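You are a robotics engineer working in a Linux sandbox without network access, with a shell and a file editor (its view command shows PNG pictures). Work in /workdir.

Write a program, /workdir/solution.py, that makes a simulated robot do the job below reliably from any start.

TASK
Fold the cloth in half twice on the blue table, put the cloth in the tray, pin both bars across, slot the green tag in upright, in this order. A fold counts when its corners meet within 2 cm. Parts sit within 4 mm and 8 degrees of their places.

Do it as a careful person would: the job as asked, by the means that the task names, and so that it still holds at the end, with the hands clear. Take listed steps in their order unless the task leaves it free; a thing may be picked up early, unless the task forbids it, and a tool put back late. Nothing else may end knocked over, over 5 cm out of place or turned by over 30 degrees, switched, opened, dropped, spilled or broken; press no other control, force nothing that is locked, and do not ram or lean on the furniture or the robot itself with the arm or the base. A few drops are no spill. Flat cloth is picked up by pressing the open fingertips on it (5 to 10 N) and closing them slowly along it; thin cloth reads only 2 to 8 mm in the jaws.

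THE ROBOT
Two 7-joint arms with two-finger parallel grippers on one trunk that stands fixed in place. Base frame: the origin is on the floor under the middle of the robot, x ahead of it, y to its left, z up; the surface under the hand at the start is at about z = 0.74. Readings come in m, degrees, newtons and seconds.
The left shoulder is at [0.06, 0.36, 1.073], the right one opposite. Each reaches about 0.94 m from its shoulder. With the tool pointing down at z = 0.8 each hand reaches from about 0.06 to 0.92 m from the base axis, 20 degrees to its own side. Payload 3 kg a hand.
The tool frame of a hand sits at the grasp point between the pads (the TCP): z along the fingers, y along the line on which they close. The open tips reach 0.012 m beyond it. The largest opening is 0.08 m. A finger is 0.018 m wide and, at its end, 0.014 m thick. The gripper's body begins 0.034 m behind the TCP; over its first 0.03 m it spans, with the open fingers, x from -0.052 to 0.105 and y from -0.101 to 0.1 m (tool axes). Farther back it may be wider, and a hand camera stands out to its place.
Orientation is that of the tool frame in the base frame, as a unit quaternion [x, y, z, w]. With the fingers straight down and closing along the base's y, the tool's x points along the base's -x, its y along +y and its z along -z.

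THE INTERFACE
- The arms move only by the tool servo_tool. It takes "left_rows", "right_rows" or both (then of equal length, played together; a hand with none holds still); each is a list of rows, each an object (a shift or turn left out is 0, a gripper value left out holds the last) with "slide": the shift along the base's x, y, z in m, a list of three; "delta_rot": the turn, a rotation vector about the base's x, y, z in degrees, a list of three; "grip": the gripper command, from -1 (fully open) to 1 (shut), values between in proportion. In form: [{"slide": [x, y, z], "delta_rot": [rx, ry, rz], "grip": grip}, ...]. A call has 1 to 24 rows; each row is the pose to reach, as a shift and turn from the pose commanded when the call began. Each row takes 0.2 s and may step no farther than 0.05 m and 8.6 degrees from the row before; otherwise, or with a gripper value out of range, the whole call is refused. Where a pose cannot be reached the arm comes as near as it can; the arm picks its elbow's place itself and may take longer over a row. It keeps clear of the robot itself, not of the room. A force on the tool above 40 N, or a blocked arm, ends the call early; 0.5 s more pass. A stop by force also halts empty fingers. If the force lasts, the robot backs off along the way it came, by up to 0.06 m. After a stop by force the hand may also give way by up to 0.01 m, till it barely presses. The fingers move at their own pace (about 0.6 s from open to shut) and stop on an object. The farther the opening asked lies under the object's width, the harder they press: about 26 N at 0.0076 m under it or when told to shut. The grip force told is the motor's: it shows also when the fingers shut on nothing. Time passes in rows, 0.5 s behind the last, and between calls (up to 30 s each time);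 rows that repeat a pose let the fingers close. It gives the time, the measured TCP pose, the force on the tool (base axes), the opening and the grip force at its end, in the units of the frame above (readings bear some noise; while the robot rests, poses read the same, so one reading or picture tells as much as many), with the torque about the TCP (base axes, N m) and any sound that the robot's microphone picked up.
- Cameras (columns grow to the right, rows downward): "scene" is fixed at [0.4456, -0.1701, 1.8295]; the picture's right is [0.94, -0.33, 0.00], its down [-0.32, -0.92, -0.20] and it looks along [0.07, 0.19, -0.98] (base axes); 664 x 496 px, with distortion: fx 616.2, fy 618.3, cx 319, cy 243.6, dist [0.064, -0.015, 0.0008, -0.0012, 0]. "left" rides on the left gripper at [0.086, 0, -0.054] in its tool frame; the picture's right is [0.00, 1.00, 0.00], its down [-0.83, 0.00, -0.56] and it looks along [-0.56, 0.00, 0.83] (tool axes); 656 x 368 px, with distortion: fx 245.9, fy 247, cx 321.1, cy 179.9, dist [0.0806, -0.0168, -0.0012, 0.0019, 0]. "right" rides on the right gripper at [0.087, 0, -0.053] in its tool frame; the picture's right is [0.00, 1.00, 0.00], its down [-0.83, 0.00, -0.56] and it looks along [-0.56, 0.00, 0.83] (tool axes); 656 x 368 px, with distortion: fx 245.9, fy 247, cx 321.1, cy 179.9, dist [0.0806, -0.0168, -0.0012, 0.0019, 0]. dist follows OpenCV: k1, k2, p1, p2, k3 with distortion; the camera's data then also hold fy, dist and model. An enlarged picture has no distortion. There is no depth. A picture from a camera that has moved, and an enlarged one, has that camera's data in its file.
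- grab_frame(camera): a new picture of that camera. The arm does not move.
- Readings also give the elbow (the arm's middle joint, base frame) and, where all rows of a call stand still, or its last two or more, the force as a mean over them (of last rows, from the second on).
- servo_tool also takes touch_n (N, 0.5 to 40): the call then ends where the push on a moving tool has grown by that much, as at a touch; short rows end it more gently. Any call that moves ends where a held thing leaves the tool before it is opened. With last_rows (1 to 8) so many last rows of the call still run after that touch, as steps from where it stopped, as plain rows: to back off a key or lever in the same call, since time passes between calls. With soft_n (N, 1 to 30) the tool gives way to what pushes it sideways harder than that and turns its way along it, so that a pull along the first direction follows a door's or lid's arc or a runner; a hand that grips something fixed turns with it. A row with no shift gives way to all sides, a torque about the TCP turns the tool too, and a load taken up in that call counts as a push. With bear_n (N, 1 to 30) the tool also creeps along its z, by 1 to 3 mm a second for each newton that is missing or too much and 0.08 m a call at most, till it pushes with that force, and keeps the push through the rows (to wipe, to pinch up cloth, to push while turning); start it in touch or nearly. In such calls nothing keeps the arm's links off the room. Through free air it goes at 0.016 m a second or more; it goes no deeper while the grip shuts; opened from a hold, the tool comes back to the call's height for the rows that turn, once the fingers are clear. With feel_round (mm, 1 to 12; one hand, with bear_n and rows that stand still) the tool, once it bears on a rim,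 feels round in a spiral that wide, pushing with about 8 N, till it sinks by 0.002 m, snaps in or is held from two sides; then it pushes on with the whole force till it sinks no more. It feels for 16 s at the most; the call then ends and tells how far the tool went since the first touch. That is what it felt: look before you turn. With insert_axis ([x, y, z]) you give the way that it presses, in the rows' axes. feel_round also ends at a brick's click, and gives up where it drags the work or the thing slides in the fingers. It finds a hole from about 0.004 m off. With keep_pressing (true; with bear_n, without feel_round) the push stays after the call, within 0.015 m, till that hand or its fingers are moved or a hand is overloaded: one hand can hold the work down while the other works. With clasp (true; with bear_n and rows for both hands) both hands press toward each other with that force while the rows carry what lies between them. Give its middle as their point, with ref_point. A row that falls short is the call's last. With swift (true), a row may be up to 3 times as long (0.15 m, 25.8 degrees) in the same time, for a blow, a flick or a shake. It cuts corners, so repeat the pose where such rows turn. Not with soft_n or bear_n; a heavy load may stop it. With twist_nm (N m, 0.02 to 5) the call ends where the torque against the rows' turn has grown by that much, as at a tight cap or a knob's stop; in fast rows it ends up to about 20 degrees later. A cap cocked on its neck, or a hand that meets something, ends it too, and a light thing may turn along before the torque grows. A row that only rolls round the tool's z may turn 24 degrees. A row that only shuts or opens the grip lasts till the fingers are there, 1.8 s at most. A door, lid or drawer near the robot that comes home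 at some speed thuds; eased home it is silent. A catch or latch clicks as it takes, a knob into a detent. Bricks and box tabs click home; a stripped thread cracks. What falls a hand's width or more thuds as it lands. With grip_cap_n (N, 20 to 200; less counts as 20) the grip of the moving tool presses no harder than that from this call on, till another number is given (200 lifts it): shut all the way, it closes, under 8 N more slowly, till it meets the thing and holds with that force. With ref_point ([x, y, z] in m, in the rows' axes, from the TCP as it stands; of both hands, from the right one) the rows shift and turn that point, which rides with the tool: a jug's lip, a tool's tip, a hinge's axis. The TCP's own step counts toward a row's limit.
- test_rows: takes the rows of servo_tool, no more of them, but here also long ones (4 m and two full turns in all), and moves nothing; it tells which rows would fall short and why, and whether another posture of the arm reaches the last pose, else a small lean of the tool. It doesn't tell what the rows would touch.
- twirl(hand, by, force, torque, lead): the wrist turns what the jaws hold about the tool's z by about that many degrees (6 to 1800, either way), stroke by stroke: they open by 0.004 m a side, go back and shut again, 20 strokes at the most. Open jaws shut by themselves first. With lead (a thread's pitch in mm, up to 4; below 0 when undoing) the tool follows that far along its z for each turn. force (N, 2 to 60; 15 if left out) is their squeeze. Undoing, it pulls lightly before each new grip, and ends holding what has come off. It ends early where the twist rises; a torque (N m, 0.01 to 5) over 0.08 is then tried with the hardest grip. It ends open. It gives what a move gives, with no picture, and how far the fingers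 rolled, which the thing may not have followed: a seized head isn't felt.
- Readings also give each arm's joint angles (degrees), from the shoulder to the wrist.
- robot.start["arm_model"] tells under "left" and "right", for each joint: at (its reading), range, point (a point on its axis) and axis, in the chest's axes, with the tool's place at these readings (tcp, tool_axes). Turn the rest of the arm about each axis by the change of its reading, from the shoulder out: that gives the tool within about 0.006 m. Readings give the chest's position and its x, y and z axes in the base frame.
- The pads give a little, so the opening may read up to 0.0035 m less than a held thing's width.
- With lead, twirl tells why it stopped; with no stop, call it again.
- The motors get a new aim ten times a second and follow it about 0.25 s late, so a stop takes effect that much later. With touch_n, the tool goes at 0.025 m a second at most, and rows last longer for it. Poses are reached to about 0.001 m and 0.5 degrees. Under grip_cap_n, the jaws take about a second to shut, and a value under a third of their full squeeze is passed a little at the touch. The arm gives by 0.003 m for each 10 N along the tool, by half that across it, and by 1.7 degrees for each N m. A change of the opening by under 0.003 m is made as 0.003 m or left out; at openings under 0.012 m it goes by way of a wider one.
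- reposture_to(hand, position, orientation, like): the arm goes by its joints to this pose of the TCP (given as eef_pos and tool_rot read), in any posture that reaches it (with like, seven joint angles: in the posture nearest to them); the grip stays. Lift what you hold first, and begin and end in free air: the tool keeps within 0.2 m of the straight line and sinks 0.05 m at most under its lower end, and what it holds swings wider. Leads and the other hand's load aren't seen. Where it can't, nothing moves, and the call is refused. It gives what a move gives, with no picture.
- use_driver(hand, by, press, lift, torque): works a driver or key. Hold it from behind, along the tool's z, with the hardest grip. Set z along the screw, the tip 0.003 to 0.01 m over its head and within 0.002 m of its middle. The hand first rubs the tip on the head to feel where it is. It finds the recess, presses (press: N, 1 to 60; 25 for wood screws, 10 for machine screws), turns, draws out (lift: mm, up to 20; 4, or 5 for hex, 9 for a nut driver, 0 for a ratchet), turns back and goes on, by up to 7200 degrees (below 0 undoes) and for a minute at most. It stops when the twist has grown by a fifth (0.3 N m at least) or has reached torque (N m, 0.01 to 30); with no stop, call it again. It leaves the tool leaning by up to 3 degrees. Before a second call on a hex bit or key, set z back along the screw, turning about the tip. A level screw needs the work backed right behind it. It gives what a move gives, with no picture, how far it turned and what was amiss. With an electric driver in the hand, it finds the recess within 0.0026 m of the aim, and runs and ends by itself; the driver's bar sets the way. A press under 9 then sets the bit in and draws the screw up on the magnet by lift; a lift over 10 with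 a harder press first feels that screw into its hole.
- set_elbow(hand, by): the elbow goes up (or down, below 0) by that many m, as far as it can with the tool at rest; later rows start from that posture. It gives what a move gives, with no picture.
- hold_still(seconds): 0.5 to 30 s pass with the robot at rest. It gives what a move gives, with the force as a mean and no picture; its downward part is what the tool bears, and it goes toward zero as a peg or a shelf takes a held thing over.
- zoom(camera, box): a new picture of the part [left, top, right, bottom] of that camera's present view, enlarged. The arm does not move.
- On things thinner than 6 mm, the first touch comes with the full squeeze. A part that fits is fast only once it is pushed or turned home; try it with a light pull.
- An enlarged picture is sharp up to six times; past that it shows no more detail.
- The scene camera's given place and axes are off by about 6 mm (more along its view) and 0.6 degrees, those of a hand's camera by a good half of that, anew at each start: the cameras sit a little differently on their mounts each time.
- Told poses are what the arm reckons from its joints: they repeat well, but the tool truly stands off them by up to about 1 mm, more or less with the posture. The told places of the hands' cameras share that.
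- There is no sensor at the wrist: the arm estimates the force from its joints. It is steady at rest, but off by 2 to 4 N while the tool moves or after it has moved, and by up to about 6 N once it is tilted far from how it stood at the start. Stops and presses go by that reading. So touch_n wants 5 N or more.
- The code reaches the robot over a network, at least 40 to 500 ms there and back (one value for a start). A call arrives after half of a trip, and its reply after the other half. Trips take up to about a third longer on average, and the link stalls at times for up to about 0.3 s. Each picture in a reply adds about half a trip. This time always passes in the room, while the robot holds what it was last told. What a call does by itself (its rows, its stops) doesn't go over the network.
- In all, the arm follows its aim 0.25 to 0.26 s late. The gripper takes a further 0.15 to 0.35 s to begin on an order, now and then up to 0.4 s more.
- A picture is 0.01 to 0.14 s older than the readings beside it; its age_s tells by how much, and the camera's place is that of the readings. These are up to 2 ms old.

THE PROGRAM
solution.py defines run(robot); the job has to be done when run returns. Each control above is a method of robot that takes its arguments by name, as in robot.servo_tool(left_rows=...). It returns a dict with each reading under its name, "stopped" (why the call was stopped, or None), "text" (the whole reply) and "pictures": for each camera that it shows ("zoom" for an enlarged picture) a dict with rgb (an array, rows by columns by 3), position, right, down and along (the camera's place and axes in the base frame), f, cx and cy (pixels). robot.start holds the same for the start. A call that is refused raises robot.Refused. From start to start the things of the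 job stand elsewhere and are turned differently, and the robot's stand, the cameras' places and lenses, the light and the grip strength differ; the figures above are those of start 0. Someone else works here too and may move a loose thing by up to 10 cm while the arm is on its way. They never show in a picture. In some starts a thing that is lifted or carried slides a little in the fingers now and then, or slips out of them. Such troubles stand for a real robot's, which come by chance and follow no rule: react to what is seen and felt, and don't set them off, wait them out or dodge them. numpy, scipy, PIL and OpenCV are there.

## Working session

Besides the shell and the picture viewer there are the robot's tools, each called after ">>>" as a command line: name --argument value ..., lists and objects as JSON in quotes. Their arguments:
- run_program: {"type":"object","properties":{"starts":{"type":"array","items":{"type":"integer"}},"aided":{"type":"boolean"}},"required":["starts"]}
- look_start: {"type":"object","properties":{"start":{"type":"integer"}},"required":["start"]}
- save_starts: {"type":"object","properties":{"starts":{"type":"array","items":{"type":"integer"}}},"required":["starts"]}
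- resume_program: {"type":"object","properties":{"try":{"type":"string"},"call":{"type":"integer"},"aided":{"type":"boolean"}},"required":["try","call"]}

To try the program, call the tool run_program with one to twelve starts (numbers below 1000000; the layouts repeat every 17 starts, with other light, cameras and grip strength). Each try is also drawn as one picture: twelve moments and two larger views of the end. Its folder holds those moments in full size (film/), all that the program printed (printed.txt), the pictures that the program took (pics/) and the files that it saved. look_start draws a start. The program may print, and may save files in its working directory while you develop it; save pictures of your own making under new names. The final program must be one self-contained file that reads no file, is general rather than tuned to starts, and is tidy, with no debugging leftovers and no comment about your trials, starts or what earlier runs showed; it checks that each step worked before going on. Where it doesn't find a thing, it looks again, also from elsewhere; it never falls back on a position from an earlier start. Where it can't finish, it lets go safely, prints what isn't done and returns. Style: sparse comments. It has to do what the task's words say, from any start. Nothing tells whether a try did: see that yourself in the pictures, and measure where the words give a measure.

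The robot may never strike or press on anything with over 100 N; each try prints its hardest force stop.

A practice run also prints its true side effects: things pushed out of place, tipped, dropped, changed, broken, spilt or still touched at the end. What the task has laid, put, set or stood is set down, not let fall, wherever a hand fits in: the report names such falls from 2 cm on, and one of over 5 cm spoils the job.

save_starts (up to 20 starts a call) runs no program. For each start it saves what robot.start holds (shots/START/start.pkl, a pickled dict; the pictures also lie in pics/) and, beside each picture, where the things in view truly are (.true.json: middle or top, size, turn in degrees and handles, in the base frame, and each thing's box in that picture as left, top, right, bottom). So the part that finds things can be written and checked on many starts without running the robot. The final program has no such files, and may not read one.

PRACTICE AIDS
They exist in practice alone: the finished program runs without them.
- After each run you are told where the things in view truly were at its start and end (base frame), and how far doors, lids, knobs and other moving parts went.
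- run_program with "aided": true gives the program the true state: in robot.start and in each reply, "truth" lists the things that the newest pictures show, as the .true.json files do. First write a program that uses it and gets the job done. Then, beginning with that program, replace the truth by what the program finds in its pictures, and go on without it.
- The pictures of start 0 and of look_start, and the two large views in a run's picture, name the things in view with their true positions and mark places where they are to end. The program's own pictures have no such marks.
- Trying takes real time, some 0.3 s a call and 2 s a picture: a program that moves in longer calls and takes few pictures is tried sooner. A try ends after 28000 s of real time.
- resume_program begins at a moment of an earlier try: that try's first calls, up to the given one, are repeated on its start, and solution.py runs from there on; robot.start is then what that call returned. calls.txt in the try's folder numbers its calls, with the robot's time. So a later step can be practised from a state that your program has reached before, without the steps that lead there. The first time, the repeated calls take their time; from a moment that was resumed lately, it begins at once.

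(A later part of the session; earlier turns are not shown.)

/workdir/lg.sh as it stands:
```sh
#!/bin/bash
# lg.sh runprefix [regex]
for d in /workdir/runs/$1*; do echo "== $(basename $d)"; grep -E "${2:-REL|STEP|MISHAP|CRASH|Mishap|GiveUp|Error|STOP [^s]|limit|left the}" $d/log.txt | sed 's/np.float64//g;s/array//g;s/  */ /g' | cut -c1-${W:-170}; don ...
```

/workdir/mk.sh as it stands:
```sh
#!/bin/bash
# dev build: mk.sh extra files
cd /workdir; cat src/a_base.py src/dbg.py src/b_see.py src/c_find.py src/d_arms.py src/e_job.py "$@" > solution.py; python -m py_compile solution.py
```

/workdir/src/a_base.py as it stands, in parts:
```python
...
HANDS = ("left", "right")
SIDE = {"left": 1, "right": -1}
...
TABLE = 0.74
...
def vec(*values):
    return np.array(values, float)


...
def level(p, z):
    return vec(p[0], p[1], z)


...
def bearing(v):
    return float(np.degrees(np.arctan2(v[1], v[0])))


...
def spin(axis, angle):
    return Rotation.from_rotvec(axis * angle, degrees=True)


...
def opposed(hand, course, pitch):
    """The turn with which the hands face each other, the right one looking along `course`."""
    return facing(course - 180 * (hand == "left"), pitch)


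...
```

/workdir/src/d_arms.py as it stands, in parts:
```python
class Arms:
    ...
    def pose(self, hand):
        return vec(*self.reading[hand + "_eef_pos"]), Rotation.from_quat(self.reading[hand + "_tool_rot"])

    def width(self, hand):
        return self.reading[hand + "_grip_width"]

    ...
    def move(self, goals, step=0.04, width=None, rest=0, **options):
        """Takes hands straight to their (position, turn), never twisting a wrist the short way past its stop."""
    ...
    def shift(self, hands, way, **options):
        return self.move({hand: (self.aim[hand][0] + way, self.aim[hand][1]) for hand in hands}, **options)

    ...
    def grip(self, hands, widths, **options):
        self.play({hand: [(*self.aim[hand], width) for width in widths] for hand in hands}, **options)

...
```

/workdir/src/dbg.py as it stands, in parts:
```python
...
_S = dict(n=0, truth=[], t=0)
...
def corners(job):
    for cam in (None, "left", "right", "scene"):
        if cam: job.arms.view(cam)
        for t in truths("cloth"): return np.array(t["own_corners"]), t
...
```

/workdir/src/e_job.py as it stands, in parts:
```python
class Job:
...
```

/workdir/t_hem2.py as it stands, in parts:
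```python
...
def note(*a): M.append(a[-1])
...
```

>>> run_program --starts '[0,1,3,4,5,6,7,9,10,11,12,13]' --aided true

```text
start 0: the program crashed; ended at 20 s after 6 calls; force stops 0; side effects: ticking is still touched; picture: runs/098_start0/film.png
truly, at the start (base frame, m): cloth middle [0.53, -0.129, 0.741], its own corners [[0.395, 0.058, 0.741], [0.396, -0.302, 0.742], [0.656, -0.311, 0.741], [0.655, 0.049, 0.741]], 100% lying open; blue table top [0.649, 0.315, 0.74], turned -90.0 degrees; tray top [0.545, 0.215, 0.744], turned -90.0 degrees; keeper bar middle [0.703, -0.179, 0.748], turned -86.0 degrees; keeper bar middle [0.805, -0.166, 0.748], turned -99.0 degrees; green tag middle [0.705, 0.03, 0.78], turned -90.0 degrees; tray middle [0.539, 0.215, 0.767], turned -90.0 degrees; leaflet middle [0.843, 0.325, 0.873], turned -90.0 degrees; swatch pad middle [0.6, 0.415, 0.752], turned -180.0 degrees; binding roll middle [0.46, 0.415, 0.756], turned 90.0 degrees; red tag middle [0.765, 0.03, 0.78], turned -90.0 degrees; brown mailer right inner wall middle [0.52, 0.514, 0.741], turned to 0.0 degrees (shut 90.0, open 0.0); brown mailer right wall top middle [0.52, 0.545, 0.741], turned to 0.0 degrees (shut 90.0, open 0.0); brown mailer right back ear middle [0.612, 0.582, 0.741], turned to 0.0 degrees (shut 90.0, open 0.0); brown mailer right outer wall middle [0.52, 0.578, 0.741], turned to 0.0 degrees (shut 90.0, open 0.0)
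truly, at the end (base frame, m): cloth middle [0.532, -0.136, 0.745], its own corners [[0.401, 0.045, 0.741], [0.427, -0.314, 0.742], [0.633, -0.321, 0.741], [0.652, 0.039, 0.741]], 92% lying open; blue table top [0.649, 0.315, 0.74], turned -90.0 degrees; tray top [0.545, 0.215, 0.744], turned -90.0 degrees; keeper bar middle [0.703, -0.179, 0.748], turned -86.0 degrees; keeper bar middle [0.805, -0.166, 0.748], turned -99.0 degrees; green tag middle [0.705, 0.03, 0.78], turned -90.0 degrees; tray middle [0.539, 0.215, 0.767], turned -90.0 degrees; red tag middle [0.765, 0.03, 0.78], turned -90.0 degrees; label roll middle [0.89, -0.055, 0.76], turned 90.0 degrees; label roll middle [0.89, -0.205, 0.76], turned 90.0 degrees; label roll middle [0.898, -0.28, 0.76], turned 90.0 degrees; label roll middle [0.898, -0.13, 0.76], turned 90.0 degrees; swatch pad middle [0.6, 0.415, 0.752], turned -180.0 degrees; binding roll middle [0.46, 0.415, 0.756], turned 90.0 degrees; leaflet middle [0.843, 0.325, 0.873], turned -90.0 degrees
truly, parts that move: brown mailer right inner wall turns from 90 (shut) to 0 (open) degrees: 0 at the start, 0 to 0 on the way, 0 at the end; brown mailer right wall top turns from 90 (shut) to 0 (open) degrees: 0 at the start, 0 to 0 on the way, 0 at the end; brown mailer right back ear turns from 90 (shut) to 0 (open) degrees: 0 at the start, 0 to 0 on the way, 0 at the end; brown mailer right outer wall turns from 90 (shut) to 0 (open) degrees: 0 at the start, 0 to 0 on the way, 0 at the end
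Traceback (most recent call last):
  File "solution.py", line 1520, in run
    arms.move({h: (arms.aim[h][0] + 0.03 * Z, opposed(h, course, 5)) for h in HANDS}, step=0.012)
    ~~~~~~~~~^^^^^^^^^^^^^^^^^^^^^^^^^^^^^^^^^^^^^^^^^^^^^^^^^^^^^^^^^^^^^^^^^^^^^^^^^^^^^^^^^^^^
  File "solution.py", line 682, in move
    return self.play({hand: [(start + t * way, spin(Z, yaw + t * twist) * spin(change, t) * tilt, width)
           ~~~~~~~~~^^^^^^^^^^^^^^^^^^^^^^^^^^^^^^^^^^^^^^^^^^^^^^^^^^^^^^^^^^^^^^^^^^^^^^^^^^^^^^^^^^^^
  File "solution.py", line 659, in play
    raise Mishap(stop)
<run_path>.Mishap: stopped in row 3 (left hand): the held thing left the tool; the commanded pose is now the measured one

start 1: the program ran to its end; ended at 54 s after 22 calls; force stops 0; side effects: none; picture: runs/098_start1/film.png
truly, at the start (base frame, m): cloth middle [0.53, -0.129, 0.741], its own corners [[0.395, 0.058, 0.741], [0.396, -0.302, 0.742], [0.656, -0.311, 0.741], [0.655, 0.049, 0.741]], 100% lying open; blue table top [0.649, 0.315, 0.74], turned -90.0 degrees; tray top [0.545, 0.215, 0.744], turned -90.0 degrees; keeper bar middle [0.702, -0.175, 0.748], turned -90.0 degrees; keeper bar middle [0.801, -0.191, 0.748], turned -79.0 degrees; green tag middle [0.705, 0.03, 0.78], turned -90.0 degrees; tray middle [0.539, 0.215, 0.767], turned -90.0 degrees; leaflet middle [0.843, 0.325, 0.873], turned -90.0 degrees; red tag middle [0.765, 0.03, 0.78], turned -90.0 degrees; swatch pad middle [0.6, 0.415, 0.752], turned -180.0 degrees; binding roll middle [0.46, 0.415, 0.756], turned 90.0 degrees; label roll middle [0.898, -0.28, 0.76], turned 90.0 degrees; label roll middle [0.89, -0.205, 0.76], turned 90.0 degrees; label roll middle [0.898, -0.13,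 0.76], turned 90.0 degrees; brown mailer right inner wall middle [0.52, 0.514, 0.741], turned to 0.0 degrees (shut 90.0, open 0.0); label roll middle [0.89, -0.055, 0.76], turned 90.0 degrees
truly, at the end (base frame, m): cloth middle [0.452, -0.136, 0.742], its own corners [[0.509, 0.052, 0.741], [0.51, -0.308, 0.741], [0.514, -0.318, 0.742], [0.508, 0.042, 0.743]], 53% lying open; blue table top [0.649, 0.315, 0.74], turned -90.0 degrees; tray top [0.545, 0.215, 0.744], turned -90.0 degrees; keeper bar middle [0.702, -0.175, 0.748], turned -90.0 degrees; keeper bar middle [0.801, -0.191, 0.748], turned -79.0 degrees; green tag middle [0.705, 0.03, 0.78], turned -90.0 degrees; tray middle [0.539, 0.215, 0.767], turned -90.0 degrees; red tag middle [0.765, 0.03, 0.78], turned -90.0 degrees; binding roll middle [0.46, 0.415, 0.756], turned 90.0 degrees
truly, parts that move: brown mailer right inner wall turns from 90 (shut) to 0 (open) degrees: 0 at the start, 0 to 0 on the way, 0 at the end

start 3: the program crashed; ended at 90 s after 43 calls; force stops 0; side effects: none; picture: runs/098_start3/film.png
truly, at the start (base frame, m): cloth middle [0.554, -0.097, 0.741], its own corners [[0.432, 0.098, 0.741], [0.409, -0.261, 0.742], [0.667, -0.287, 0.741], [0.691, 0.072, 0.741]], 100% lying open; blue table top [0.699, 0.365, 0.74], turned -90.0 degrees; tray top [0.595, 0.265, 0.744], turned -90.0 degrees; keeper bar middle [0.845, -0.051, 0.748], turned 90.0 degrees; keeper bar middle [0.786, -0.096, 0.748], turned -88.0 degrees; green tag middle [0.755, 0.08, 0.78], turned -90.0 degrees; tray middle [0.589, 0.265, 0.767], turned -90.0 degrees; binding roll middle [0.51, 0.465, 0.756], turned 90.0 degrees; swatch pad middle [0.65, 0.465, 0.752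], turned -180.0 degrees; brown mailer right inner wall middle [0.57, 0.564, 0.741], turned to 0.0 degrees (shut 90.0, open 0.0); leaflet middle [0.893, 0.375, 0.873], turned -90.0 degrees; brown mailer right wall top middle [0.57, 0.595, 0.741], turned to 0.0 degrees (shut 90.0, open 0.0); red tag middle [0.815, 0.08, 0.78], turned -90.0 degrees
truly, at the end (base frame, m): cloth middle [0.631, -0.018, 0.75], its own corners [[0.654, 0.159, 0.741], [0.471, -0.048, 0.742], [0.658, -0.21, 0.741], [0.696, 0.052, 0.741]], 61% lying open; blue table top [0.699, 0.365, 0.74], turned -90.0 degrees; tray top [0.595, 0.265, 0.744], turned -90.0 degrees; keeper bar middle [0.845, -0.051, 0.748], turned 90.0 degrees; keeper bar middle [0.786, -0.096, 0.748], turned -88.0 degrees; green tag middle [0.755, 0.08, 0.78], turned -90.0 degrees; binding roll middle [0.51, 0.465, 0.756], turned 90.0 degrees; brown mailer right front ear middle [0.478, 0.632, 0.741], turned to -0.0 degrees (shut 90.0, open 0.0); brown mailer right inner wall middle [0.57, 0.564, 0.741], turned to 0.0 degrees (shut 90.0, open 0.0); brown mailer right wall top middle [0.57, 0.595, 0.741], turned to 0.0 degrees (shut 90.0, open 0.0); brown mailer right outer wall middle [0.57, 0.628, 0.741], turned to 0.0 degrees (shut 90.0, open 0.0); swatch pad middle [0.65, 0.465, 0.752], turned -180.0 degrees; brown mailer front wall middle [0.477, 0.76, 0.741], turned to 0.0 degrees (shut 90.0, open 0.0); red tag middle [0.815, 0.08, 0.78], turned -90.0 degrees; brown mailer right back ear middle [0.662, 0.632, 0.741], turned to 0.0 degrees (shut 90.0, open 0.0); tray middle [0.589, 0.265, 0.767], turned -90.0 degrees
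truly, parts that move: brown mailer right inner wall turns from 90 (shut) to 0 (open) degrees: 0 at the start, 0 to 0 on the way, 0 at the end; brown mailer right wall top turns from 90 (shut) to 0 (open) degrees: 0 at the start, 0 to 0 on the way, 0 at the end; brown mailer right front ear turns from 90 (shut) to 0 (open) degrees: -0 at the start, -0 to -0 on the way, -0 at the end; brown mailer right outer wall turns from 90 (shut) to 0 (open) degrees: 0 at the start, 0 to 0 on the way, 0 at the end; brown mailer front wall turns from 90 (shut) to 0 (open) degrees: 0 at the start, 0 to 0 on the way, 0 at the end; brown mailer right back ear turns from 90 (shut) to 0 (open) degrees: 0 at the start, 0 to 0 on the way, 0 at the end
Traceback (most recent call last):
  File "solution.py", line 1523, in run
    job.pinch_fold(job.cloth_ends(0.13)); strip(job, "lifted")
                   ~~~~~~~~~~~~~~^^^^^^
  File "solution.py", line 951, in cloth_ends
    raise GiveUp("the cloth does not lie as it should")
<run_path>.GiveUp: the cloth does not lie as it should

start 4: the program ran to its end; ended at 65 s after 22 calls; force stops 0; side effects: none; picture: runs/098_start4/film.png
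truly, at the start (base frame, m): cloth middle [0.523, -0.036, 0.741], its own corners [[0.398, 0.158, 0.741], [0.38, -0.202, 0.742], [0.639, -0.224, 0.741], [0.657, 0.135, 0.741]], 100% lying open; blue table top [0.649, 0.415, 0.74], turned -90.0 degrees; tray top [0.545, 0.315, 0.744], turned -90.0 degrees; keeper bar middle [0.705, -0.045, 0.748], turned -92.0 degrees; keeper bar middle [0.76, -0.064, 0.748], turned -92.0 degrees; green tag middle [0.705, 0.13, 0.78], turned -90.0 degrees; tray middle [0.539, 0.315, 0.767], turned -90.0 degrees; swatch pad middle [0.6, 0.515, 0.752], turned -180.0 degrees; binding roll middle [0.46, 0.515, 0.756], turned 90.0 degrees; leaflet middle [0.843, 0.425, 0.873], turned -90.0 degrees; red tag middle [0.765, 0.13, 0.78], turned -90.0 degrees; brown mailer right inner wall middle [0.52, 0.614, 0.741], turned to 0.0 degrees (shut 90.0, open 0.0); brown mailer right wall top middle [0.52, 0.645, 0.741], turned to 0.0 degrees (shut 90.0, open 0.0); brown mailer right outer wall middle [0.52, 0.678, 0.741], turned to 0.0 degrees (shut 90.0, open 0.0); brown mailer right back ear middle [0.611, 0.682, 0.741], turned to 0.0 degrees (shut 90.0, open 0.0); label roll middle [0.898, -0.18, 0.76], turned 90.0 degrees
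truly, at the end (base frame, m): cloth middle [0.452, -0.033, 0.742], its own corners [[0.51, 0.155, 0.741], [0.512, -0.204, 0.741], [0.514, -0.214, 0.742], [0.508, 0.145, 0.743]], 53% lying open; blue table top [0.649, 0.415, 0.74], turned -90.0 degrees; tray top [0.545, 0.315, 0.744], turned -90.0 degrees; keeper bar middle [0.705, -0.045, 0.748], turned -92.0 degrees; keeper bar middle [0.76, -0.064, 0.748], turned -92.0 degrees; green tag middle [0.705, 0.13, 0.78], turned -90.0 degrees; tray middle [0.539, 0.315, 0.767], turned -90.0 degrees; red tag middle [0.765, 0.13, 0.78], turned -90.0 degrees; binding roll middle [0.46, 0.515, 0.756], turned 90.0 degrees
truly, parts that move: brown mailer right inner wall turns from 90 (shut) to 0 (open) degrees: 0 at the start, 0 to 0 on the way, 0 at the end; brown mailer right wall top turns from 90 (shut) to 0 (open) degrees: 0 at the start, 0 to 0 on the way, 0 at the end; brown mailer right outer wall turns from 90 (shut) to 0 (open) degrees: 0 at the start, 0 to 0 on the way, 0 at the end; brown mailer right back ear turns from 90 (shut) to 0 (open) degrees: 0 at the start, 0 to 0 on the way, 0 at the end

start 5: the program ran to its end; ended at 70 s after 22 calls; force stops 0; side effects: none; picture: runs/098_start5/film.png
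truly, at the start (base frame, m): cloth middle [0.53, -0.029, 0.741], its own corners [[0.395, 0.158, 0.741], [0.396, -0.202, 0.742], [0.656, -0.211, 0.741], [0.655, 0.149, 0.741]], 100% lying open; blue table top [0.649, 0.415, 0.74], turned -90.0 degrees; tray top [0.545, 0.315, 0.744], turned -90.0 degrees; keeper bar middle [0.704, -0.103, 0.748], turned -91.0 degrees; keeper bar middle [0.796, -0.103, 0.748], turned 71.0 degrees; green tag middle [0.705, 0.13, 0.78], turned -90.0 degrees; tray middle [0.539, 0.315, 0.767], turned -90.0 degrees; swatch pad middle [0.6, 0.515, 0.752], turned -180.0 degrees; binding roll middle [0.46, 0.515, 0.756], turned 90.0 degrees; leaflet middle [0.843, 0.425, 0.873], turned -90.0 degrees; red tag middle [0.765, 0.13, 0.78], turned -90.0 degrees; brown mailer right inner wall middle [0.52, 0.614, 0.741], turned to 0.0 degrees (shut 90.0, open 0.0); brown mailer right wall top middle [0.52, 0.645, 0.741], turned to 0.0 degrees (shut 90.0, open 0.0); brown mailer right outer wall middle [0.52, 0.678, 0.741], turned to 0.0 degrees (shut 90.0, open 0.0); brown mailer right back ear middle [0.611, 0.682, 0.741], turned to 0.0 degrees (shut 90.0, open 0.0)
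truly, at the end (base frame, m): cloth middle [0.452, -0.029, 0.742], its own corners [[0.511, 0.158, 0.741], [0.51, -0.201, 0.741], [0.513, -0.211, 0.742], [0.508, 0.148, 0.743]], 54% lying open; blue table top [0.649, 0.415, 0.74], turned -90.0 degrees; tray top [0.545, 0.315, 0.744], turned -90.0 degrees; keeper bar middle [0.704, -0.103, 0.748], turned -91.0 degrees; keeper bar middle [0.796, -0.103, 0.748], turned 71.0 degrees; green tag middle [0.705, 0.13, 0.78], turned -90.0 degrees; tray middle [0.539, 0.315, 0.767], turned -90.0 degrees; red tag middle [0.765, 0.13, 0.78], turned -90.0 degrees; binding roll middle [0.46, 0.515, 0.756], turned 90.0 degrees
truly, parts that move: brown mailer right inner wall turns from 90 (shut) to 0 (open) degrees: 0 at the start, 0 to 0 on the way, 0 at the end; brown mailer right wall top turns from 90 (shut) to 0 (open) degrees: 0 at the start, 0 to 0 on the way, 0 at the end; brown mailer right outer wall turns from 90 (shut) to 0 (open) degrees: 0 at the start, 0 to 0 on the way, 0 at the end; brown mailer right back ear turns from 90 (shut) to 0 (open) degrees: 0 at the start, 0 to 0 on the way, 0 at the end

start 6: the program crashed; ended at 85 s after 43 calls; force stops 0; side effects: none; picture: runs/098_start6/film.png
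truly, at the start (base frame, m): cloth middle [0.506, -0.116, 0.741], its own corners [[0.37, 0.07, 0.741], [0.373, -0.29, 0.742], [0.633, -0.297, 0.741], [0.63, 0.062, 0.741]], 100% lying open; blue table top [0.649, 0.315, 0.74], turned -90.0 degrees; tray top [0.545, 0.215, 0.744], turned -90.0 degrees; keeper bar middle [0.694, -0.161, 0.748], turned -91.0 degrees; keeper bar middle [0.815, -0.198, 0.748], turned -94.0 degrees; green tag middle [0.705, 0.03, 0.78], turned -90.0 degrees; tray middle [0.539, 0.215, 0.767], turned -90.0 degrees; red tag middle [0.765, 0.03, 0.78], turned -90.0 degrees; binding roll middle [0.46, 0.415, 0.756], turned 90.0 degrees; swatch pad middle [0.6, 0.415, 0.752], turned -180.0 degrees; leaflet middle [0.843, 0.325, 0.873], turned -90.0 degrees
truly, at the end (base frame, m): cloth middle [0.575, -0.056, 0.75], its own corners [[0.586, 0.092, 0.778], [0.418, -0.08, 0.742], [0.606, -0.236, 0.741], [0.638, 0.048, 0.752]], 57% lying open; blue table top [0.649, 0.315, 0.74], turned -90.0 degrees; tray top [0.545, 0.215, 0.744], turned -90.0 degrees; keeper bar middle [0.694, -0.161, 0.748], turned -91.0 degrees; keeper bar middle [0.815, -0.198, 0.748], turned -94.0 degrees; green tag middle [0.705, 0.03, 0.78], turned -90.0 degrees; binding roll middle [0.46, 0.415, 0.756], turned 90.0 degrees; brown mailer right front ear middle [0.428, 0.582, 0.741], turned to -0.0 degrees (shut 90.0, open 0.0); brown mailer right inner wall middle [0.52, 0.514, 0.741], turned to 0.0 degrees (shut 90.0, open 0.0); brown mailer right wall top middle [0.52, 0.545, 0.741], turned to 0.0 degrees (shut 90.0, open 0.0); brown mailer right outer wall middle [0.52, 0.578, 0.741], turned to 0.0 degrees (shut 90.0, open 0.0); swatch pad middle [0.6, 0.415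, 0.752], turned -180.0 degrees; brown mailer front wall middle [0.427, 0.71, 0.741], turned to 0.0 degrees (shut 90.0, open 0.0); brown mailer right back ear middle [0.612, 0.582, 0.741], turned to 0.0 degrees (shut 90.0, open 0.0); brown mailer middle [0.52, 0.71, 0.741], turned -90.0 degrees; red tag middle [0.765, 0.03, 0.78], turned -90.0 degrees
truly, parts that move: brown mailer right front ear turns from 90 (shut) to 0 (open) degrees: -0 at the start, -0 to -0 on the way, -0 at the end; brown mailer right inner wall turns from 90 (shut) to 0 (open) degrees: 0 at the start, 0 to 0 on the way, 0 at the end; brown mailer right wall top turns from 90 (shut) to 0 (open) degrees: 0 at the start, 0 to 0 on the way, 0 at the end; brown mailer right outer wall turns from 90 (shut) to 0 (open) degrees: 0 at the start, 0 to 0 on the way, 0 at the end; brown mailer front wall turns from 90 (shut) to 0 (open) degrees: 0 at the start, 0 to 0 on the way, 0 at the end; brown mailer right back ear turns from 90 (shut) to 0 (open) degrees: 0 at the start, 0 to 0 on the way, 0 at the end
Traceback (most recent call last):
  File "solution.py", line 1523, in run
    job.pinch_fold(job.cloth_ends(0.13)); strip(job, "lifted")
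                   ~~~~~~~~~~~~~~^^^^^^
  File "solution.py", line 951, in cloth_ends
    raise GiveUp("the cloth does not lie as it should")
<run_path>.GiveUp: the cloth does not lie as it should

start 7: the program ran to its end; ended at 60 s after 22 calls; force stops 0; side effects: none; picture: runs/098_start7/film.png
truly, at the start (base frame, m): cloth middle [0.512, -0.065, 0.741], its own corners [[0.366, 0.113, 0.741], [0.389, -0.246, 0.742], [0.649, -0.239, 0.741], [0.626, 0.12, 0.741]], 100% lying open; blue table top [0.649, 0.365, 0.74], turned -90.0 degrees; tray top [0.545, 0.265, 0.744], turned -90.0 degrees; keeper bar middle [0.821, -0.1, 0.748], turned -89.0 degrees; keeper bar middle [0.696, -0.148, 0.748], turned -88.0 degrees; green tag middle [0.705, 0.08, 0.78], turned -90.0 degrees; tray middle [0.539, 0.265, 0.767], turned -90.0 degrees; binding roll middle [0.46, 0.465, 0.756], turned 90.0 degrees; swatch pad middle [0.6, 0.465, 0.752], turned -180.0 degrees; red tag middle [0.765, 0.08, 0.78], turned -90.0 degrees; leaflet middle [0.843, 0.375, 0.873], turned -90.0 degrees
truly, at the end (base frame, m): cloth middle [0.455, -0.091, 0.744], its own corners [[0.521, 0.093, 0.741], [0.461, -0.256, 0.741], [0.511, -0.278, 0.741], [0.52, 0.077, 0.743]], 51% lying open; blue table top [0.649, 0.365, 0.74], turned -90.0 degrees; tray top [0.545, 0.265, 0.744], turned -90.0 degrees; keeper bar middle [0.821, -0.1, 0.748], turned -89.0 degrees; keeper bar middle [0.696, -0.148, 0.748], turned -88.0 degrees; green tag middle [0.705, 0.08, 0.78], turned -90.0 degrees; tray middle [0.539, 0.265, 0.767], turned -90.0 degrees; red tag middle [0.765, 0.08, 0.78], turned -90.0 degrees; binding roll middle [0.46, 0.465, 0.756], turned 90.0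 degrees

start 9: the program crashed; ended at 90 s after 43 calls; force stops 0; side effects: none; picture: runs/098_start9/film.png
truly, at the start (base frame, m): cloth middle [0.566, -0.136, 0.741], its own corners [[0.44, 0.057, 0.741], [0.424, -0.303, 0.742], [0.683, -0.323, 0.741], [0.699, 0.036, 0.741]], 100% lying open; blue table top [0.699, 0.315, 0.74], turned -90.0 degrees; tray top [0.595, 0.215, 0.744], turned -90.0 degrees; keeper bar middle [0.76, -0.179, 0.748], turned -87.0 degrees; keeper bar middle [0.876, -0.097, 0.748], turned -90.0 degrees; green tag middle [0.755, 0.03, 0.78], turned -90.0 degrees; tray middle [0.589, 0.215, 0.767], turned -90.0 degrees; binding roll middle [0.51, 0.415, 0.756], turned 90.0 degrees; swatch pad middle [0.65, 0.415, 0.752], turned -180.0 degrees; leaflet middle [0.893, 0.325, 0.873], turned -90.0 degrees; brown mailer right inner wall middle [0.57, 0.514, 0.741], turned to 0.0 degrees (shut 90.0, open 0.0); red tag middle [0.815, 0.03, 0.78], turned -90.0 degrees; brown mailer right wall top middle [0.57, 0.545, 0.741], turned to 0.0 degrees (shut 90.0, open 0.0); brown mailer right outer wall middle [0.57, 0.578, 0.741], turned to 0.0 degrees (shut 90.0, open 0.0); brown mailer right back ear middle [0.662, 0.582, 0.741], turned to 0.0 degrees (shut 90.0, open 0.0); brown mailer right front ear middle [0.478, 0.582, 0.741], turned to -0.0 degrees (shut 90.0, open 0.0)
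truly, at the end (base frame, m): cloth middle [0.568, -0.137, 0.741], its own corners [[0.459, 0.059, 0.741], [0.423, -0.297, 0.742], [0.67, -0.326, 0.741], [0.7, 0.032, 0.741]], 99% lying open; blue table top [0.699, 0.315, 0.74], turned -90.0 degrees; tray top [0.595, 0.215, 0.744], turned -90.0 degrees; keeper bar middle [0.76, -0.179, 0.748], turned -87.0 degrees; keeper bar middle [0.876, -0.097, 0.748], turned -90.0 degrees; green tag middle [0.755, 0.03, 0.78], turned -90.0 degrees; binding roll middle [0.51, 0.415, 0.756], turned 90.0 degrees; brown mailer right front ear middle [0.478, 0.582, 0.741], turned to -0.0 degrees (shut 90.0, open 0.0); brown mailer right inner wall middle [0.57, 0.514, 0.741], turned to 0.0 degrees (shut 90.0, open 0.0); brown mailer right wall top middle [0.57, 0.545, 0.741], turned to 0.0 degrees (shut 90.0, open 0.0); brown mailer right outer wall middle [0.57, 0.578, 0.741], turned to 0.0 degrees (shut 90.0, open 0.0); brown mailer front wall middle [0.477, 0.71, 0.741], turned to 0.0 degrees (shut 90.0, open 0.0); swatch pad middle [0.65, 0.415, 0.752], turned -180.0 degrees; brown mailer right back ear middle [0.662, 0.582, 0.741], turned to 0.0 degrees (shut 90.0, open 0.0); brown mailer middle [0.57, 0.71, 0.741], turned -90.0 degrees; red tag middle [0.815, 0.03, 0.78], turned -90.0 degrees
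truly, parts that move: brown mailer right inner wall turns from 90 (shut) to 0 (open) degrees: 0 at the start, 0 to 0 on the way, 0 at the end; brown mailer right wall top turns from 90 (shut) to 0 (open) degrees: 0 at the start, 0 to 0 on the way, 0 at the end; brown mailer right outer wall turns from 90 (shut) to 0 (open) degrees: 0 at the start, 0 to 0 on the way, 0 at the end; brown mailer right back ear turns from 90 (shut) to 0 (open) degrees: 0 at the start, 0 to 0 on the way, 0 at the end; brown mailer right front ear turns from 90 (shut) to 0 (open) degrees: -0 at the start, -0 to -0 on the way, -0 at the end; brown mailer back wall turns from 90 (shut) to 0 (open) degrees: -0 at the start, -0 to -0 on the way, -0 at the end; brown mailer front wall turns from 90 (shut) to 0 (open) degrees: 0 at the start, 0 to 0 on the way, 0 at the end
Traceback (most recent call last):
  File "solution.py", line 1523, in run
    job.pinch_fold(job.cloth_ends(0.13)); strip(job, "lifted")
                   ~~~~~~~~~~~~~~^^^^^^
  File "solution.py", line 951, in cloth_ends
    raise GiveUp("the cloth does not lie as it should")
<run_path>.GiveUp: the cloth does not lie as it should

start 10: the program ran to its end; ended at 59 s after 22 calls; force stops 0; side effects: none; picture: runs/098_start10/film.png
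truly, at the start (base frame, m): cloth middle [0.568, -0.076, 0.741], its own corners [[0.424, 0.103, 0.741], [0.443, -0.256, 0.742], [0.703, -0.251, 0.741], [0.684, 0.108, 0.741]], 100% lying open; blue table top [0.699, 0.365, 0.74], turned -90.0 degrees; tray top [0.595, 0.265, 0.744], turned -90.0 degrees; keeper bar middle [0.739, -0.153, 0.748], turned -88.0 degrees; keeper bar middle [0.849, -0.006, 0.748], turned -92.0 degrees; green tag middle [0.755, 0.08, 0.78], turned -90.0 degrees; tray middle [0.589, 0.265, 0.767], turned -90.0 degrees; leaflet middle [0.893, 0.375, 0.873], turned -90.0 degrees; swatch pad middle [0.65, 0.465, 0.752], turned -180.0 degrees; red tag middle [0.815, 0.08, 0.78], turned -90.0 degrees; brown mailer right inner wall middle [0.57, 0.563, 0.741], turned to 0.0 degrees (shut 90.0, open 0.0)
truly, at the end (base frame, m): cloth middle [0.502, -0.085, 0.742], its own corners [[0.559, 0.1, 0.741], [0.56, -0.259, 0.741], [0.562, -0.264, 0.742], [0.557, 0.095, 0.743]], 52% lying open; blue table top [0.699, 0.365, 0.74], turned -90.0 degrees; tray top [0.595, 0.265, 0.744], turned -90.0 degrees; keeper bar middle [0.739, -0.153, 0.748], turned -88.0 degrees; keeper bar middle [0.849, -0.006, 0.748], turned -92.0 degrees; green tag middle [0.755, 0.08, 0.78], turned -90.0 degrees; tray middle [0.589, 0.265, 0.767], turned -90.0 degrees; red tag middle [0.815, 0.08, 0.78], turned -90.0 degrees; binding roll middle [0.51, 0.465, 0.756], turned 90.0 degrees
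truly, parts that move: brown mailer right inner wall turns from 90 (shut) to 0 (open) degrees: 0 at the start, 0 to 0 on the way, 0 at the end

start 11: the program ran to its end; ended at 61 s after 22 calls; force stops 0; side effects: none; picture: runs/098_start11/film.png
truly, at the start (base frame, m): cloth middle [0.546, -0.108, 0.741], its own corners [[0.408, 0.076, 0.741], [0.415, -0.284, 0.742], [0.675, -0.287, 0.741], [0.668, 0.072, 0.741]], 100% lying open; blue table top [0.699, 0.365, 0.74], turned -90.0 degrees; tray top [0.595, 0.265, 0.744], turned -90.0 degrees; keeper bar middle [0.747, -0.086, 0.748], turned -95.0 degrees; keeper bar middle [0.883, -0.171, 0.748], turned 90.0 degrees; green tag middle [0.755, 0.08, 0.78], turned -90.0 degrees; tray middle [0.589, 0.265, 0.767], turned -90.0 degrees; leaflet middle [0.893, 0.375, 0.873], turned -90.0 degrees; red tag middle [0.815, 0.08, 0.78], turned -90.0 degrees; swatch pad middle [0.65, 0.465, 0.752], turned -180.0 degrees; binding roll middle [0.51, 0.465, 0.756], turned 90.0 degrees
truly, at the end (base frame, m): cloth middle [0.503, -0.083, 0.742], its own corners [[0.56, 0.107, 0.741], [0.561, -0.251, 0.741], [0.563, -0.266, 0.741], [0.56, 0.093, 0.743]], 53% lying open; blue table top [0.699, 0.365, 0.74], turned -90.0 degrees; tray top [0.595, 0.265, 0.744], turned -90.0 degrees; keeper bar middle [0.747, -0.086, 0.748], turned -95.0 degrees; keeper bar middle [0.883, -0.171, 0.748], turned 90.0 degrees; green tag middle [0.755, 0.08, 0.78], turned -90.0 degrees; tray middle [0.589, 0.265, 0.767], turned -90.0 degrees; red tag middle [0.815, 0.08, 0.78], turned -90.0 degrees; binding roll middle [0.51, 0.465, 0.756], turned 90.0 degrees

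start 12: the program crashed; ended at 92 s after 43 calls; force stops 0; side effects: none; picture: runs/098_start12/film.png
truly, at the start (base frame, m): cloth middle [0.523, -0.094, 0.741], its own corners [[0.38, 0.086, 0.741], [0.397, -0.273, 0.742], [0.657, -0.269, 0.741], [0.64, 0.089, 0.741]], 100% lying open; blue table top [0.649, 0.365, 0.74], turned -90.0 degrees; tray top [0.545, 0.265, 0.744], turned -90.0 degrees; keeper bar middle [0.699, -0.15, 0.748], turned -96.0 degrees; keeper bar middle [0.804, -0.018, 0.748], turned -91.0 degrees; green tag middle [0.705, 0.08, 0.78], turned -90.0 degrees; tray middle [0.539, 0.265, 0.767], turned -90.0 degrees; leaflet middle [0.843, 0.375, 0.873], turned -90.0 degrees; swatch pad middle [0.6, 0.465, 0.752], turned -180.0 degrees; red tag middle [0.765, 0.08, 0.78], turned -90.0 degrees; brown mailer right inner wall middle [0.52, 0.564, 0.741], turned to 0.0 degrees (shut 90.0, open 0.0); brown mailer right wall top middle [0.52, 0.595, 0.741], turned to 0.0 degrees (shut 90.0, open 0.0)
truly, at the end (base frame, m): cloth middle [0.571, -0.088, 0.743], its own corners [[0.623, 0.101, 0.741], [0.577, -0.253, 0.741], [0.64, -0.275, 0.741], [0.64, 0.082, 0.741]], 56% lying open; blue table top [0.649, 0.365, 0.74], turned -90.0 degrees; tray top [0.545, 0.265, 0.744], turned -90.0 degrees; keeper bar middle [0.699, -0.15, 0.748], turned -96.0 degrees; keeper bar middle [0.804, -0.018, 0.748], turned -91.0 degrees; green tag middle [0.705, 0.08, 0.78], turned -90.0 degrees; binding roll middle [0.46, 0.465, 0.756], turned 90.0 degrees; brown mailer right inner wall middle [0.52, 0.564, 0.741], turned to 0.0 degrees (shut 90.0, open 0.0); brown mailer right front ear middle [0.428, 0.632, 0.741], turned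 to -0.0 degrees (shut 90.0, open 0.0); brown mailer right wall top middle [0.52, 0.595, 0.741], turned to 0.0 degrees (shut 90.0, open 0.0); brown mailer right outer wall middle [0.52, 0.628, 0.741], turned to 0.0 degrees (shut 90.0, open 0.0); swatch pad middle [0.6, 0.465, 0.752], turned -180.0 degrees; brown mailer right back ear middle [0.612, 0.632, 0.741], turned to 0.0 degrees (shut 90.0, open 0.0); brown mailer front wall middle [0.427, 0.76, 0.741], turned to 0.0 degrees (shut 90.0, open 0.0); tray middle [0.539, 0.265, 0.767], turned -90.0 degrees; red tag middle [0.765, 0.08, 0.78], turned -90.0 degrees
truly, parts that move: brown mailer right inner wall turns from 90 (shut) to 0 (open) degrees: 0 at the start, 0 to 0 on the way, 0 at the end; brown mailer right wall top turns from 90 (shut) to 0 (open) degrees: 0 at the start, 0 to 0 on the way, 0 at the end; brown mailer right front ear turns from 90 (shut) to 0 (open) degrees: -0 at the start, -0 to -0 on the way, -0 at the end; brown mailer front wall turns from 90 (shut) to 0 (open) degrees: 0 at the start, 0 to 0 on the way, 0 at the end; brown mailer back wall turns from 90 (shut) to 0 (open) degrees: -0 at the start, -0 to -0 on the way, -0 at the end; brown mailer right outer wall turns from 90 (shut) to 0 (open) degrees: 0 at the start, 0 to 0 on the way, 0 at the end; brown mailer right back ear turns from 90 (shut) to 0 (open) degrees: 0 at the start, 0 to 0 on the way, 0 at the end
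Traceback (most recent call last):
  File "solution.py", line 1523, in run
    job.pinch_fold(job.cloth_ends(0.13)); strip(job, "lifted")
                   ~~~~~~~~~~~~~~^^^^^^
  File "solution.py", line 951, in cloth_ends
    raise GiveUp("the cloth does not lie as it should")
<run_path>.GiveUp: the cloth does not lie as it should

start 13: the program crashed; ended at 92 s after 43 calls; force stops 0; side effects: none; picture: runs/098_start13/film.png
truly, at the start (base frame, m): cloth middle [0.51, -0.157, 0.741], its own corners [[0.377, 0.031, 0.741], [0.375, -0.329, 0.742], [0.635, -0.339, 0.741], [0.637, 0.02, 0.741]], 100% lying open; blue table top [0.649, 0.315, 0.74], turned -90.0 degrees; tray top [0.545, 0.215, 0.744], turned -90.0 degrees; keeper bar middle [0.697, -0.198, 0.748], turned -94.0 degrees; keeper bar middle [0.748, -0.159, 0.748], turned -92.0 degrees; green tag middle [0.705, 0.03, 0.78], turned -90.0 degrees; tray middle [0.539, 0.215, 0.767], turned -90.0 degrees; leaflet middle [0.843, 0.325, 0.873], turned -90.0 degrees; red tag middle [0.765, 0.03, 0.78], turned -90.0 degrees; swatch pad middle [0.6, 0.415, 0.752], turned -180.0 degrees; binding roll middle [0.46, 0.415, 0.756], turned 90.0 degrees; brown mailer right inner wall middle [0.52, 0.514, 0.741], turned to 0.0 degrees (shut 90.0, open 0.0); brown mailer right wall top middle [0.52, 0.545, 0.741], turned to 0.0 degrees (shut 90.0, open 0.0)
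truly, at the end (base frame, m): cloth middle [0.585, -0.125, 0.743], its own corners [[0.644, 0.058, 0.741], [0.62, -0.301, 0.741], [0.639, -0.306, 0.741], [0.646, 0.048, 0.742]], 51% lying open; blue table top [0.649, 0.315, 0.74], turned -90.0 degrees; tray top [0.545, 0.215, 0.744], turned -90.0 degrees; keeper bar middle [0.697, -0.198, 0.748], turned -94.0 degrees; keeper bar middle [0.748, -0.159, 0.748], turned -92.0 degrees; green tag middle [0.705, 0.03, 0.78], turned -90.0 degrees; binding roll middle [0.46, 0.415, 0.756], turned 90.0 degrees; brown mailer right front ear middle [0.428, 0.582, 0.741], turned to -0.0 degrees (shut 90.0, open 0.0); brown mailer right inner wall middle [0.52, 0.514, 0.741], turned to 0.0 degrees (shut 90.0, open 0.0); brown mailer right wall top middle [0.52, 0.545, 0.741], turned to 0.0 degrees (shut 90.0, open 0.0); brown mailer right outer wall middle [0.52, 0.578, 0.741], turned to 0.0 degrees (shut 90.0, open 0.0); swatch pad middle [0.6, 0.415, 0.752], turned -180.0 degrees; brown mailer front wall middle [0.427, 0.71, 0.741], turned to 0.0 degrees (shut 90.0, open 0.0); brown mailer right back ear middle [0.612, 0.582, 0.741], turned to 0.0 degrees (shut 90.0, open 0.0); brown mailer middle [0.52, 0.71, 0.741], turned -90.0 degrees; red tag middle [0.765, 0.03, 0.78], turned -90.0 degrees
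truly, parts that move: brown mailer right inner wall turns from 90 (shut) to 0 (open) degrees: 0 at the start, 0 to 0 on the way, 0 at the end; brown mailer right wall top turns from 90 (shut) to 0 (open) degrees: 0 at the start, 0 to 0 on the way, 0 at the end; brown mailer front wall turns from 90 (shut) to 0 (open) degrees: 0 at the start, 0 to 0 on the way, 0 at the end; brown mailer right front ear turns from 90 (shut) to 0 (open) degrees: -0 at the start, -0 to -0 on the way, -0 at the end; brown mailer right outer wall turns from 90 (shut) to 0 (open) degrees: 0 at the start, 0 to 0 on the way, 0 at the end; brown mailer right back ear turns from 90 (shut) to 0 (open) degrees: 0 at the start, 0 to 0 on the way, 0 at the end
Traceback (most recent call last):
  File "solution.py", line 1523, in run
    job.pinch_fold(job.cloth_ends(0.13)); strip(job, "lifted")
                   ~~~~~~~~~~~~~~^^^^^^
  File "solution.py", line 951, in cloth_ends
    raise GiveUp("the cloth does not lie as it should")
<run_path>.GiveUp: the cloth does not lie as it should
```

```bash
cd /workdir; W=100 ./lg.sh 098 "REL" | sed 's/from rod None//' | paste -sd' ' | sed 's/== /\n/g; s/ *[0-9.]* REL//g; s/top [0-9.]*//g; s/\. / /g; s/\.\]/]/g; s/  */ /g'
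```

```text
098_start0 PARAMS 8 0 -6 pinched L [-219 9 0] R [-225 8 1] 
098_start1 PARAMS 11 0 0 pinched L [-219 9 0] R [-221 10 1] lifted L [-7 13 -1] R [-4 10 -1] w 0.0029 0.0025 draped L [ 1 10 -2] R [-2 9 -1] lifted L [-9 11 -3] R [ 0 11 0] draped L [ 1 10 -2] R [-4 10 -1] 
098_start10 PARAMS 2 -8 0 pinched L [-214 -7 0] R [-218 -6 1] lifted L [-2 8 -1] R [-1 2 -2] w 0.0022 0.0022 draped L [-1 4 -1] R [-4 1 -2] lifted L [-4 6 -4] R [-1 6 -2] draped L [ 2 5 -2] R [-2 5 -1] 
098_start11 PARAMS 1 8 0 pinched L [-222 11 0] R [-223 10 1] lifted L [-3 25 2] R [-4 17 -4] w 0.0024 0.0022 draped L [-2 18 -1] R [-1 15 0] lifted L [-2 15 -1] R [-15 17 -3] draped L [ 0 14 -2] R [-2 15 0] 
098_start12 PARAMS 3 16 0 pinched L [-223 8 0] R [-221 9 1] lifted L [ 1 28 1] R [-46 47 3] w 0.0023 0.0023 draped L [-17 19 0] R [-63 22 0] 
098_start13 PARAMS 4 -16 0 pinched L [-171 14 0] R [-209 5 2] lifted L [ 0 21 4] R [ 1 6 -7] w 0.0015 0.0024 draped L [-2 10 -1] R [-19 5 0] 
098_start3 PARAMS 7 0 6 pinched L [-213 15 0] R [-251 15 1] lifted L [ 29 20 -13] R [-253 24 1] w 0.002 0.0 draped L [-42 107 0] R [-187 162 1] 
098_start4 PARAMS 6 0 -3 pinched L [-218 22 0] R [-221 22 1] lifted L [-5 15 0] R [-1 9 -1] w 0.0022 0.0022 draped L [ 2 9 -2] R [-3 8 -1] lifted L [-6 12 -3] R [-2 11 -2] draped L [ 2 10 -2] R [-2 10 -1] 
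098_start5 PARAMS 0 0 0 pinched L [-221 8 0] R [-222 9 1] lifted L [-17 14 -2] R [-3 10 -1] w 0.0026 0.0024 draped L [ 2 9 -2] R [-2 9 -1] lifted L [-19 15 -9] R [-7 11 -2] draped L [ 3 10 -2] R [-3 10 -1] 
098_start6 PARAMS 5 0 3 pinched L [-217 11 0] R [-250 10 1] lifted L [ 4 72 22] R [-251 20 1] w 0.0021 0.0 draped L [-52 44 26] R [-188 156 1] 
098_start7 PARAMS 9 25 0 pinched L [-222 5 0] R [-227 5 1] lifted L [ 4 39 1] R [-39 40 14] w 0.0025 0.0022 draped L [-8 21 0] R [-37 27 0] lifted L [ 4 18 -1] R [-57 31 22] draped L [ 1 16 -2] R [-50 22 0] 
098_start9 PARAMS 10 -25 0 pinched L [-226 25 0] R [-230 25 1] lifted L [-240 26 0] R [-247 29 1] w 0.0 0.0 draped L [-241 27 0] R [-247 29 1] 
```

```bash
cd /workdir && cat > dev/s2.py <<'E'


TESTS = [(40, 30), (44, 30), (40, 26), (44, 26), (48, 26), (44, 22)]
def pick(robot):
    import fcntl
    with open("/workdir/dev/count.txt", "r+") as f:
        fcntl.flock(f, fcntl.LOCK_EX); n = int(f.read() or 0); f.seek(0); f.write(str(n + 1)); f.truncate()
    return n
def widths(job):
    k, t = corners(job); return np.round(np.array([np.linalg.norm(k[0] - k[3]), np.linalg.norm(k[1] - k[2])]) * 1000), k
def run(robot):
    job = Job(robot); arms = job.arms; _S["truth"] = robot.start["truth"]
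    w0, ins = TESTS[pick(robot)]; note("REL PARAMS", w0, ins); w0 /= 1000; ins /= 1000; th = -7
    for e in (0, 2, -2, 4, -4, 6, -6, 1, -1, 3, -3, 5, -5):
        before, k = widths(job); ends = {"left": k[[0, 3]].mean(0), "right": k[[1, 2]].mean(0)}; course = bearing(ends["left"] - ends["right"])
        goal = {h: level(ends[h] + SIDE[h] * spin(Z, course).apply(vec(-ins, e / 1000, 0)), TABLE + 0.022) for h in HANDS}
        arms.move({h: (level(goal[h], 0.8), opposed(h, course + th, 5)) for h in HANDS}, width=w0, rest=1)
        for h in HANDS: arms.aim[h] = arms.pose(h)
        arms.move({h: (goal[h], opposed(h, course + th, 5)) for h in HANDS}, step=0.025)
        for hand in HANDS: arms.shift([hand], -0.014 * Z, step=0.002, touch_n=5)
        base = dict(arms.aim); mid = None
        try:
            arms.grip(HANDS, [w0, w0, *np.linspace(w0, 0, 9), 0, 0], bear_n=5, grip_cap_n=40)
            mid = widths(job)[0]
            arms.shift(HANDS, 0.045 * Z, step=0.012); ok = ""
        except Mishap as m: ok = str(m)[15:45]
        note("REL e %2d" % e, before, mid, "w %.1f %.1f" % (arms.width("left") * 1000, arms.width("right") * 1000), widths(job)[0], ok)
        with suppress(Mishap): arms.move({h: (base[h][0] + 0.002 * Z, base[h][1]) for h in HANDS}, step=0.012)
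        with suppress(Mishap): arms.grip(HANDS, [0.01, 0.02, 0.03, 0.04, 0.05, 0.06, 0.07], bear_n=4)
        arms.shift(HANDS, 0.04 * Z)
E
echo 0 > dev/count.txt; ./mk.sh dev/s2.py
```

```text
(no output)
```

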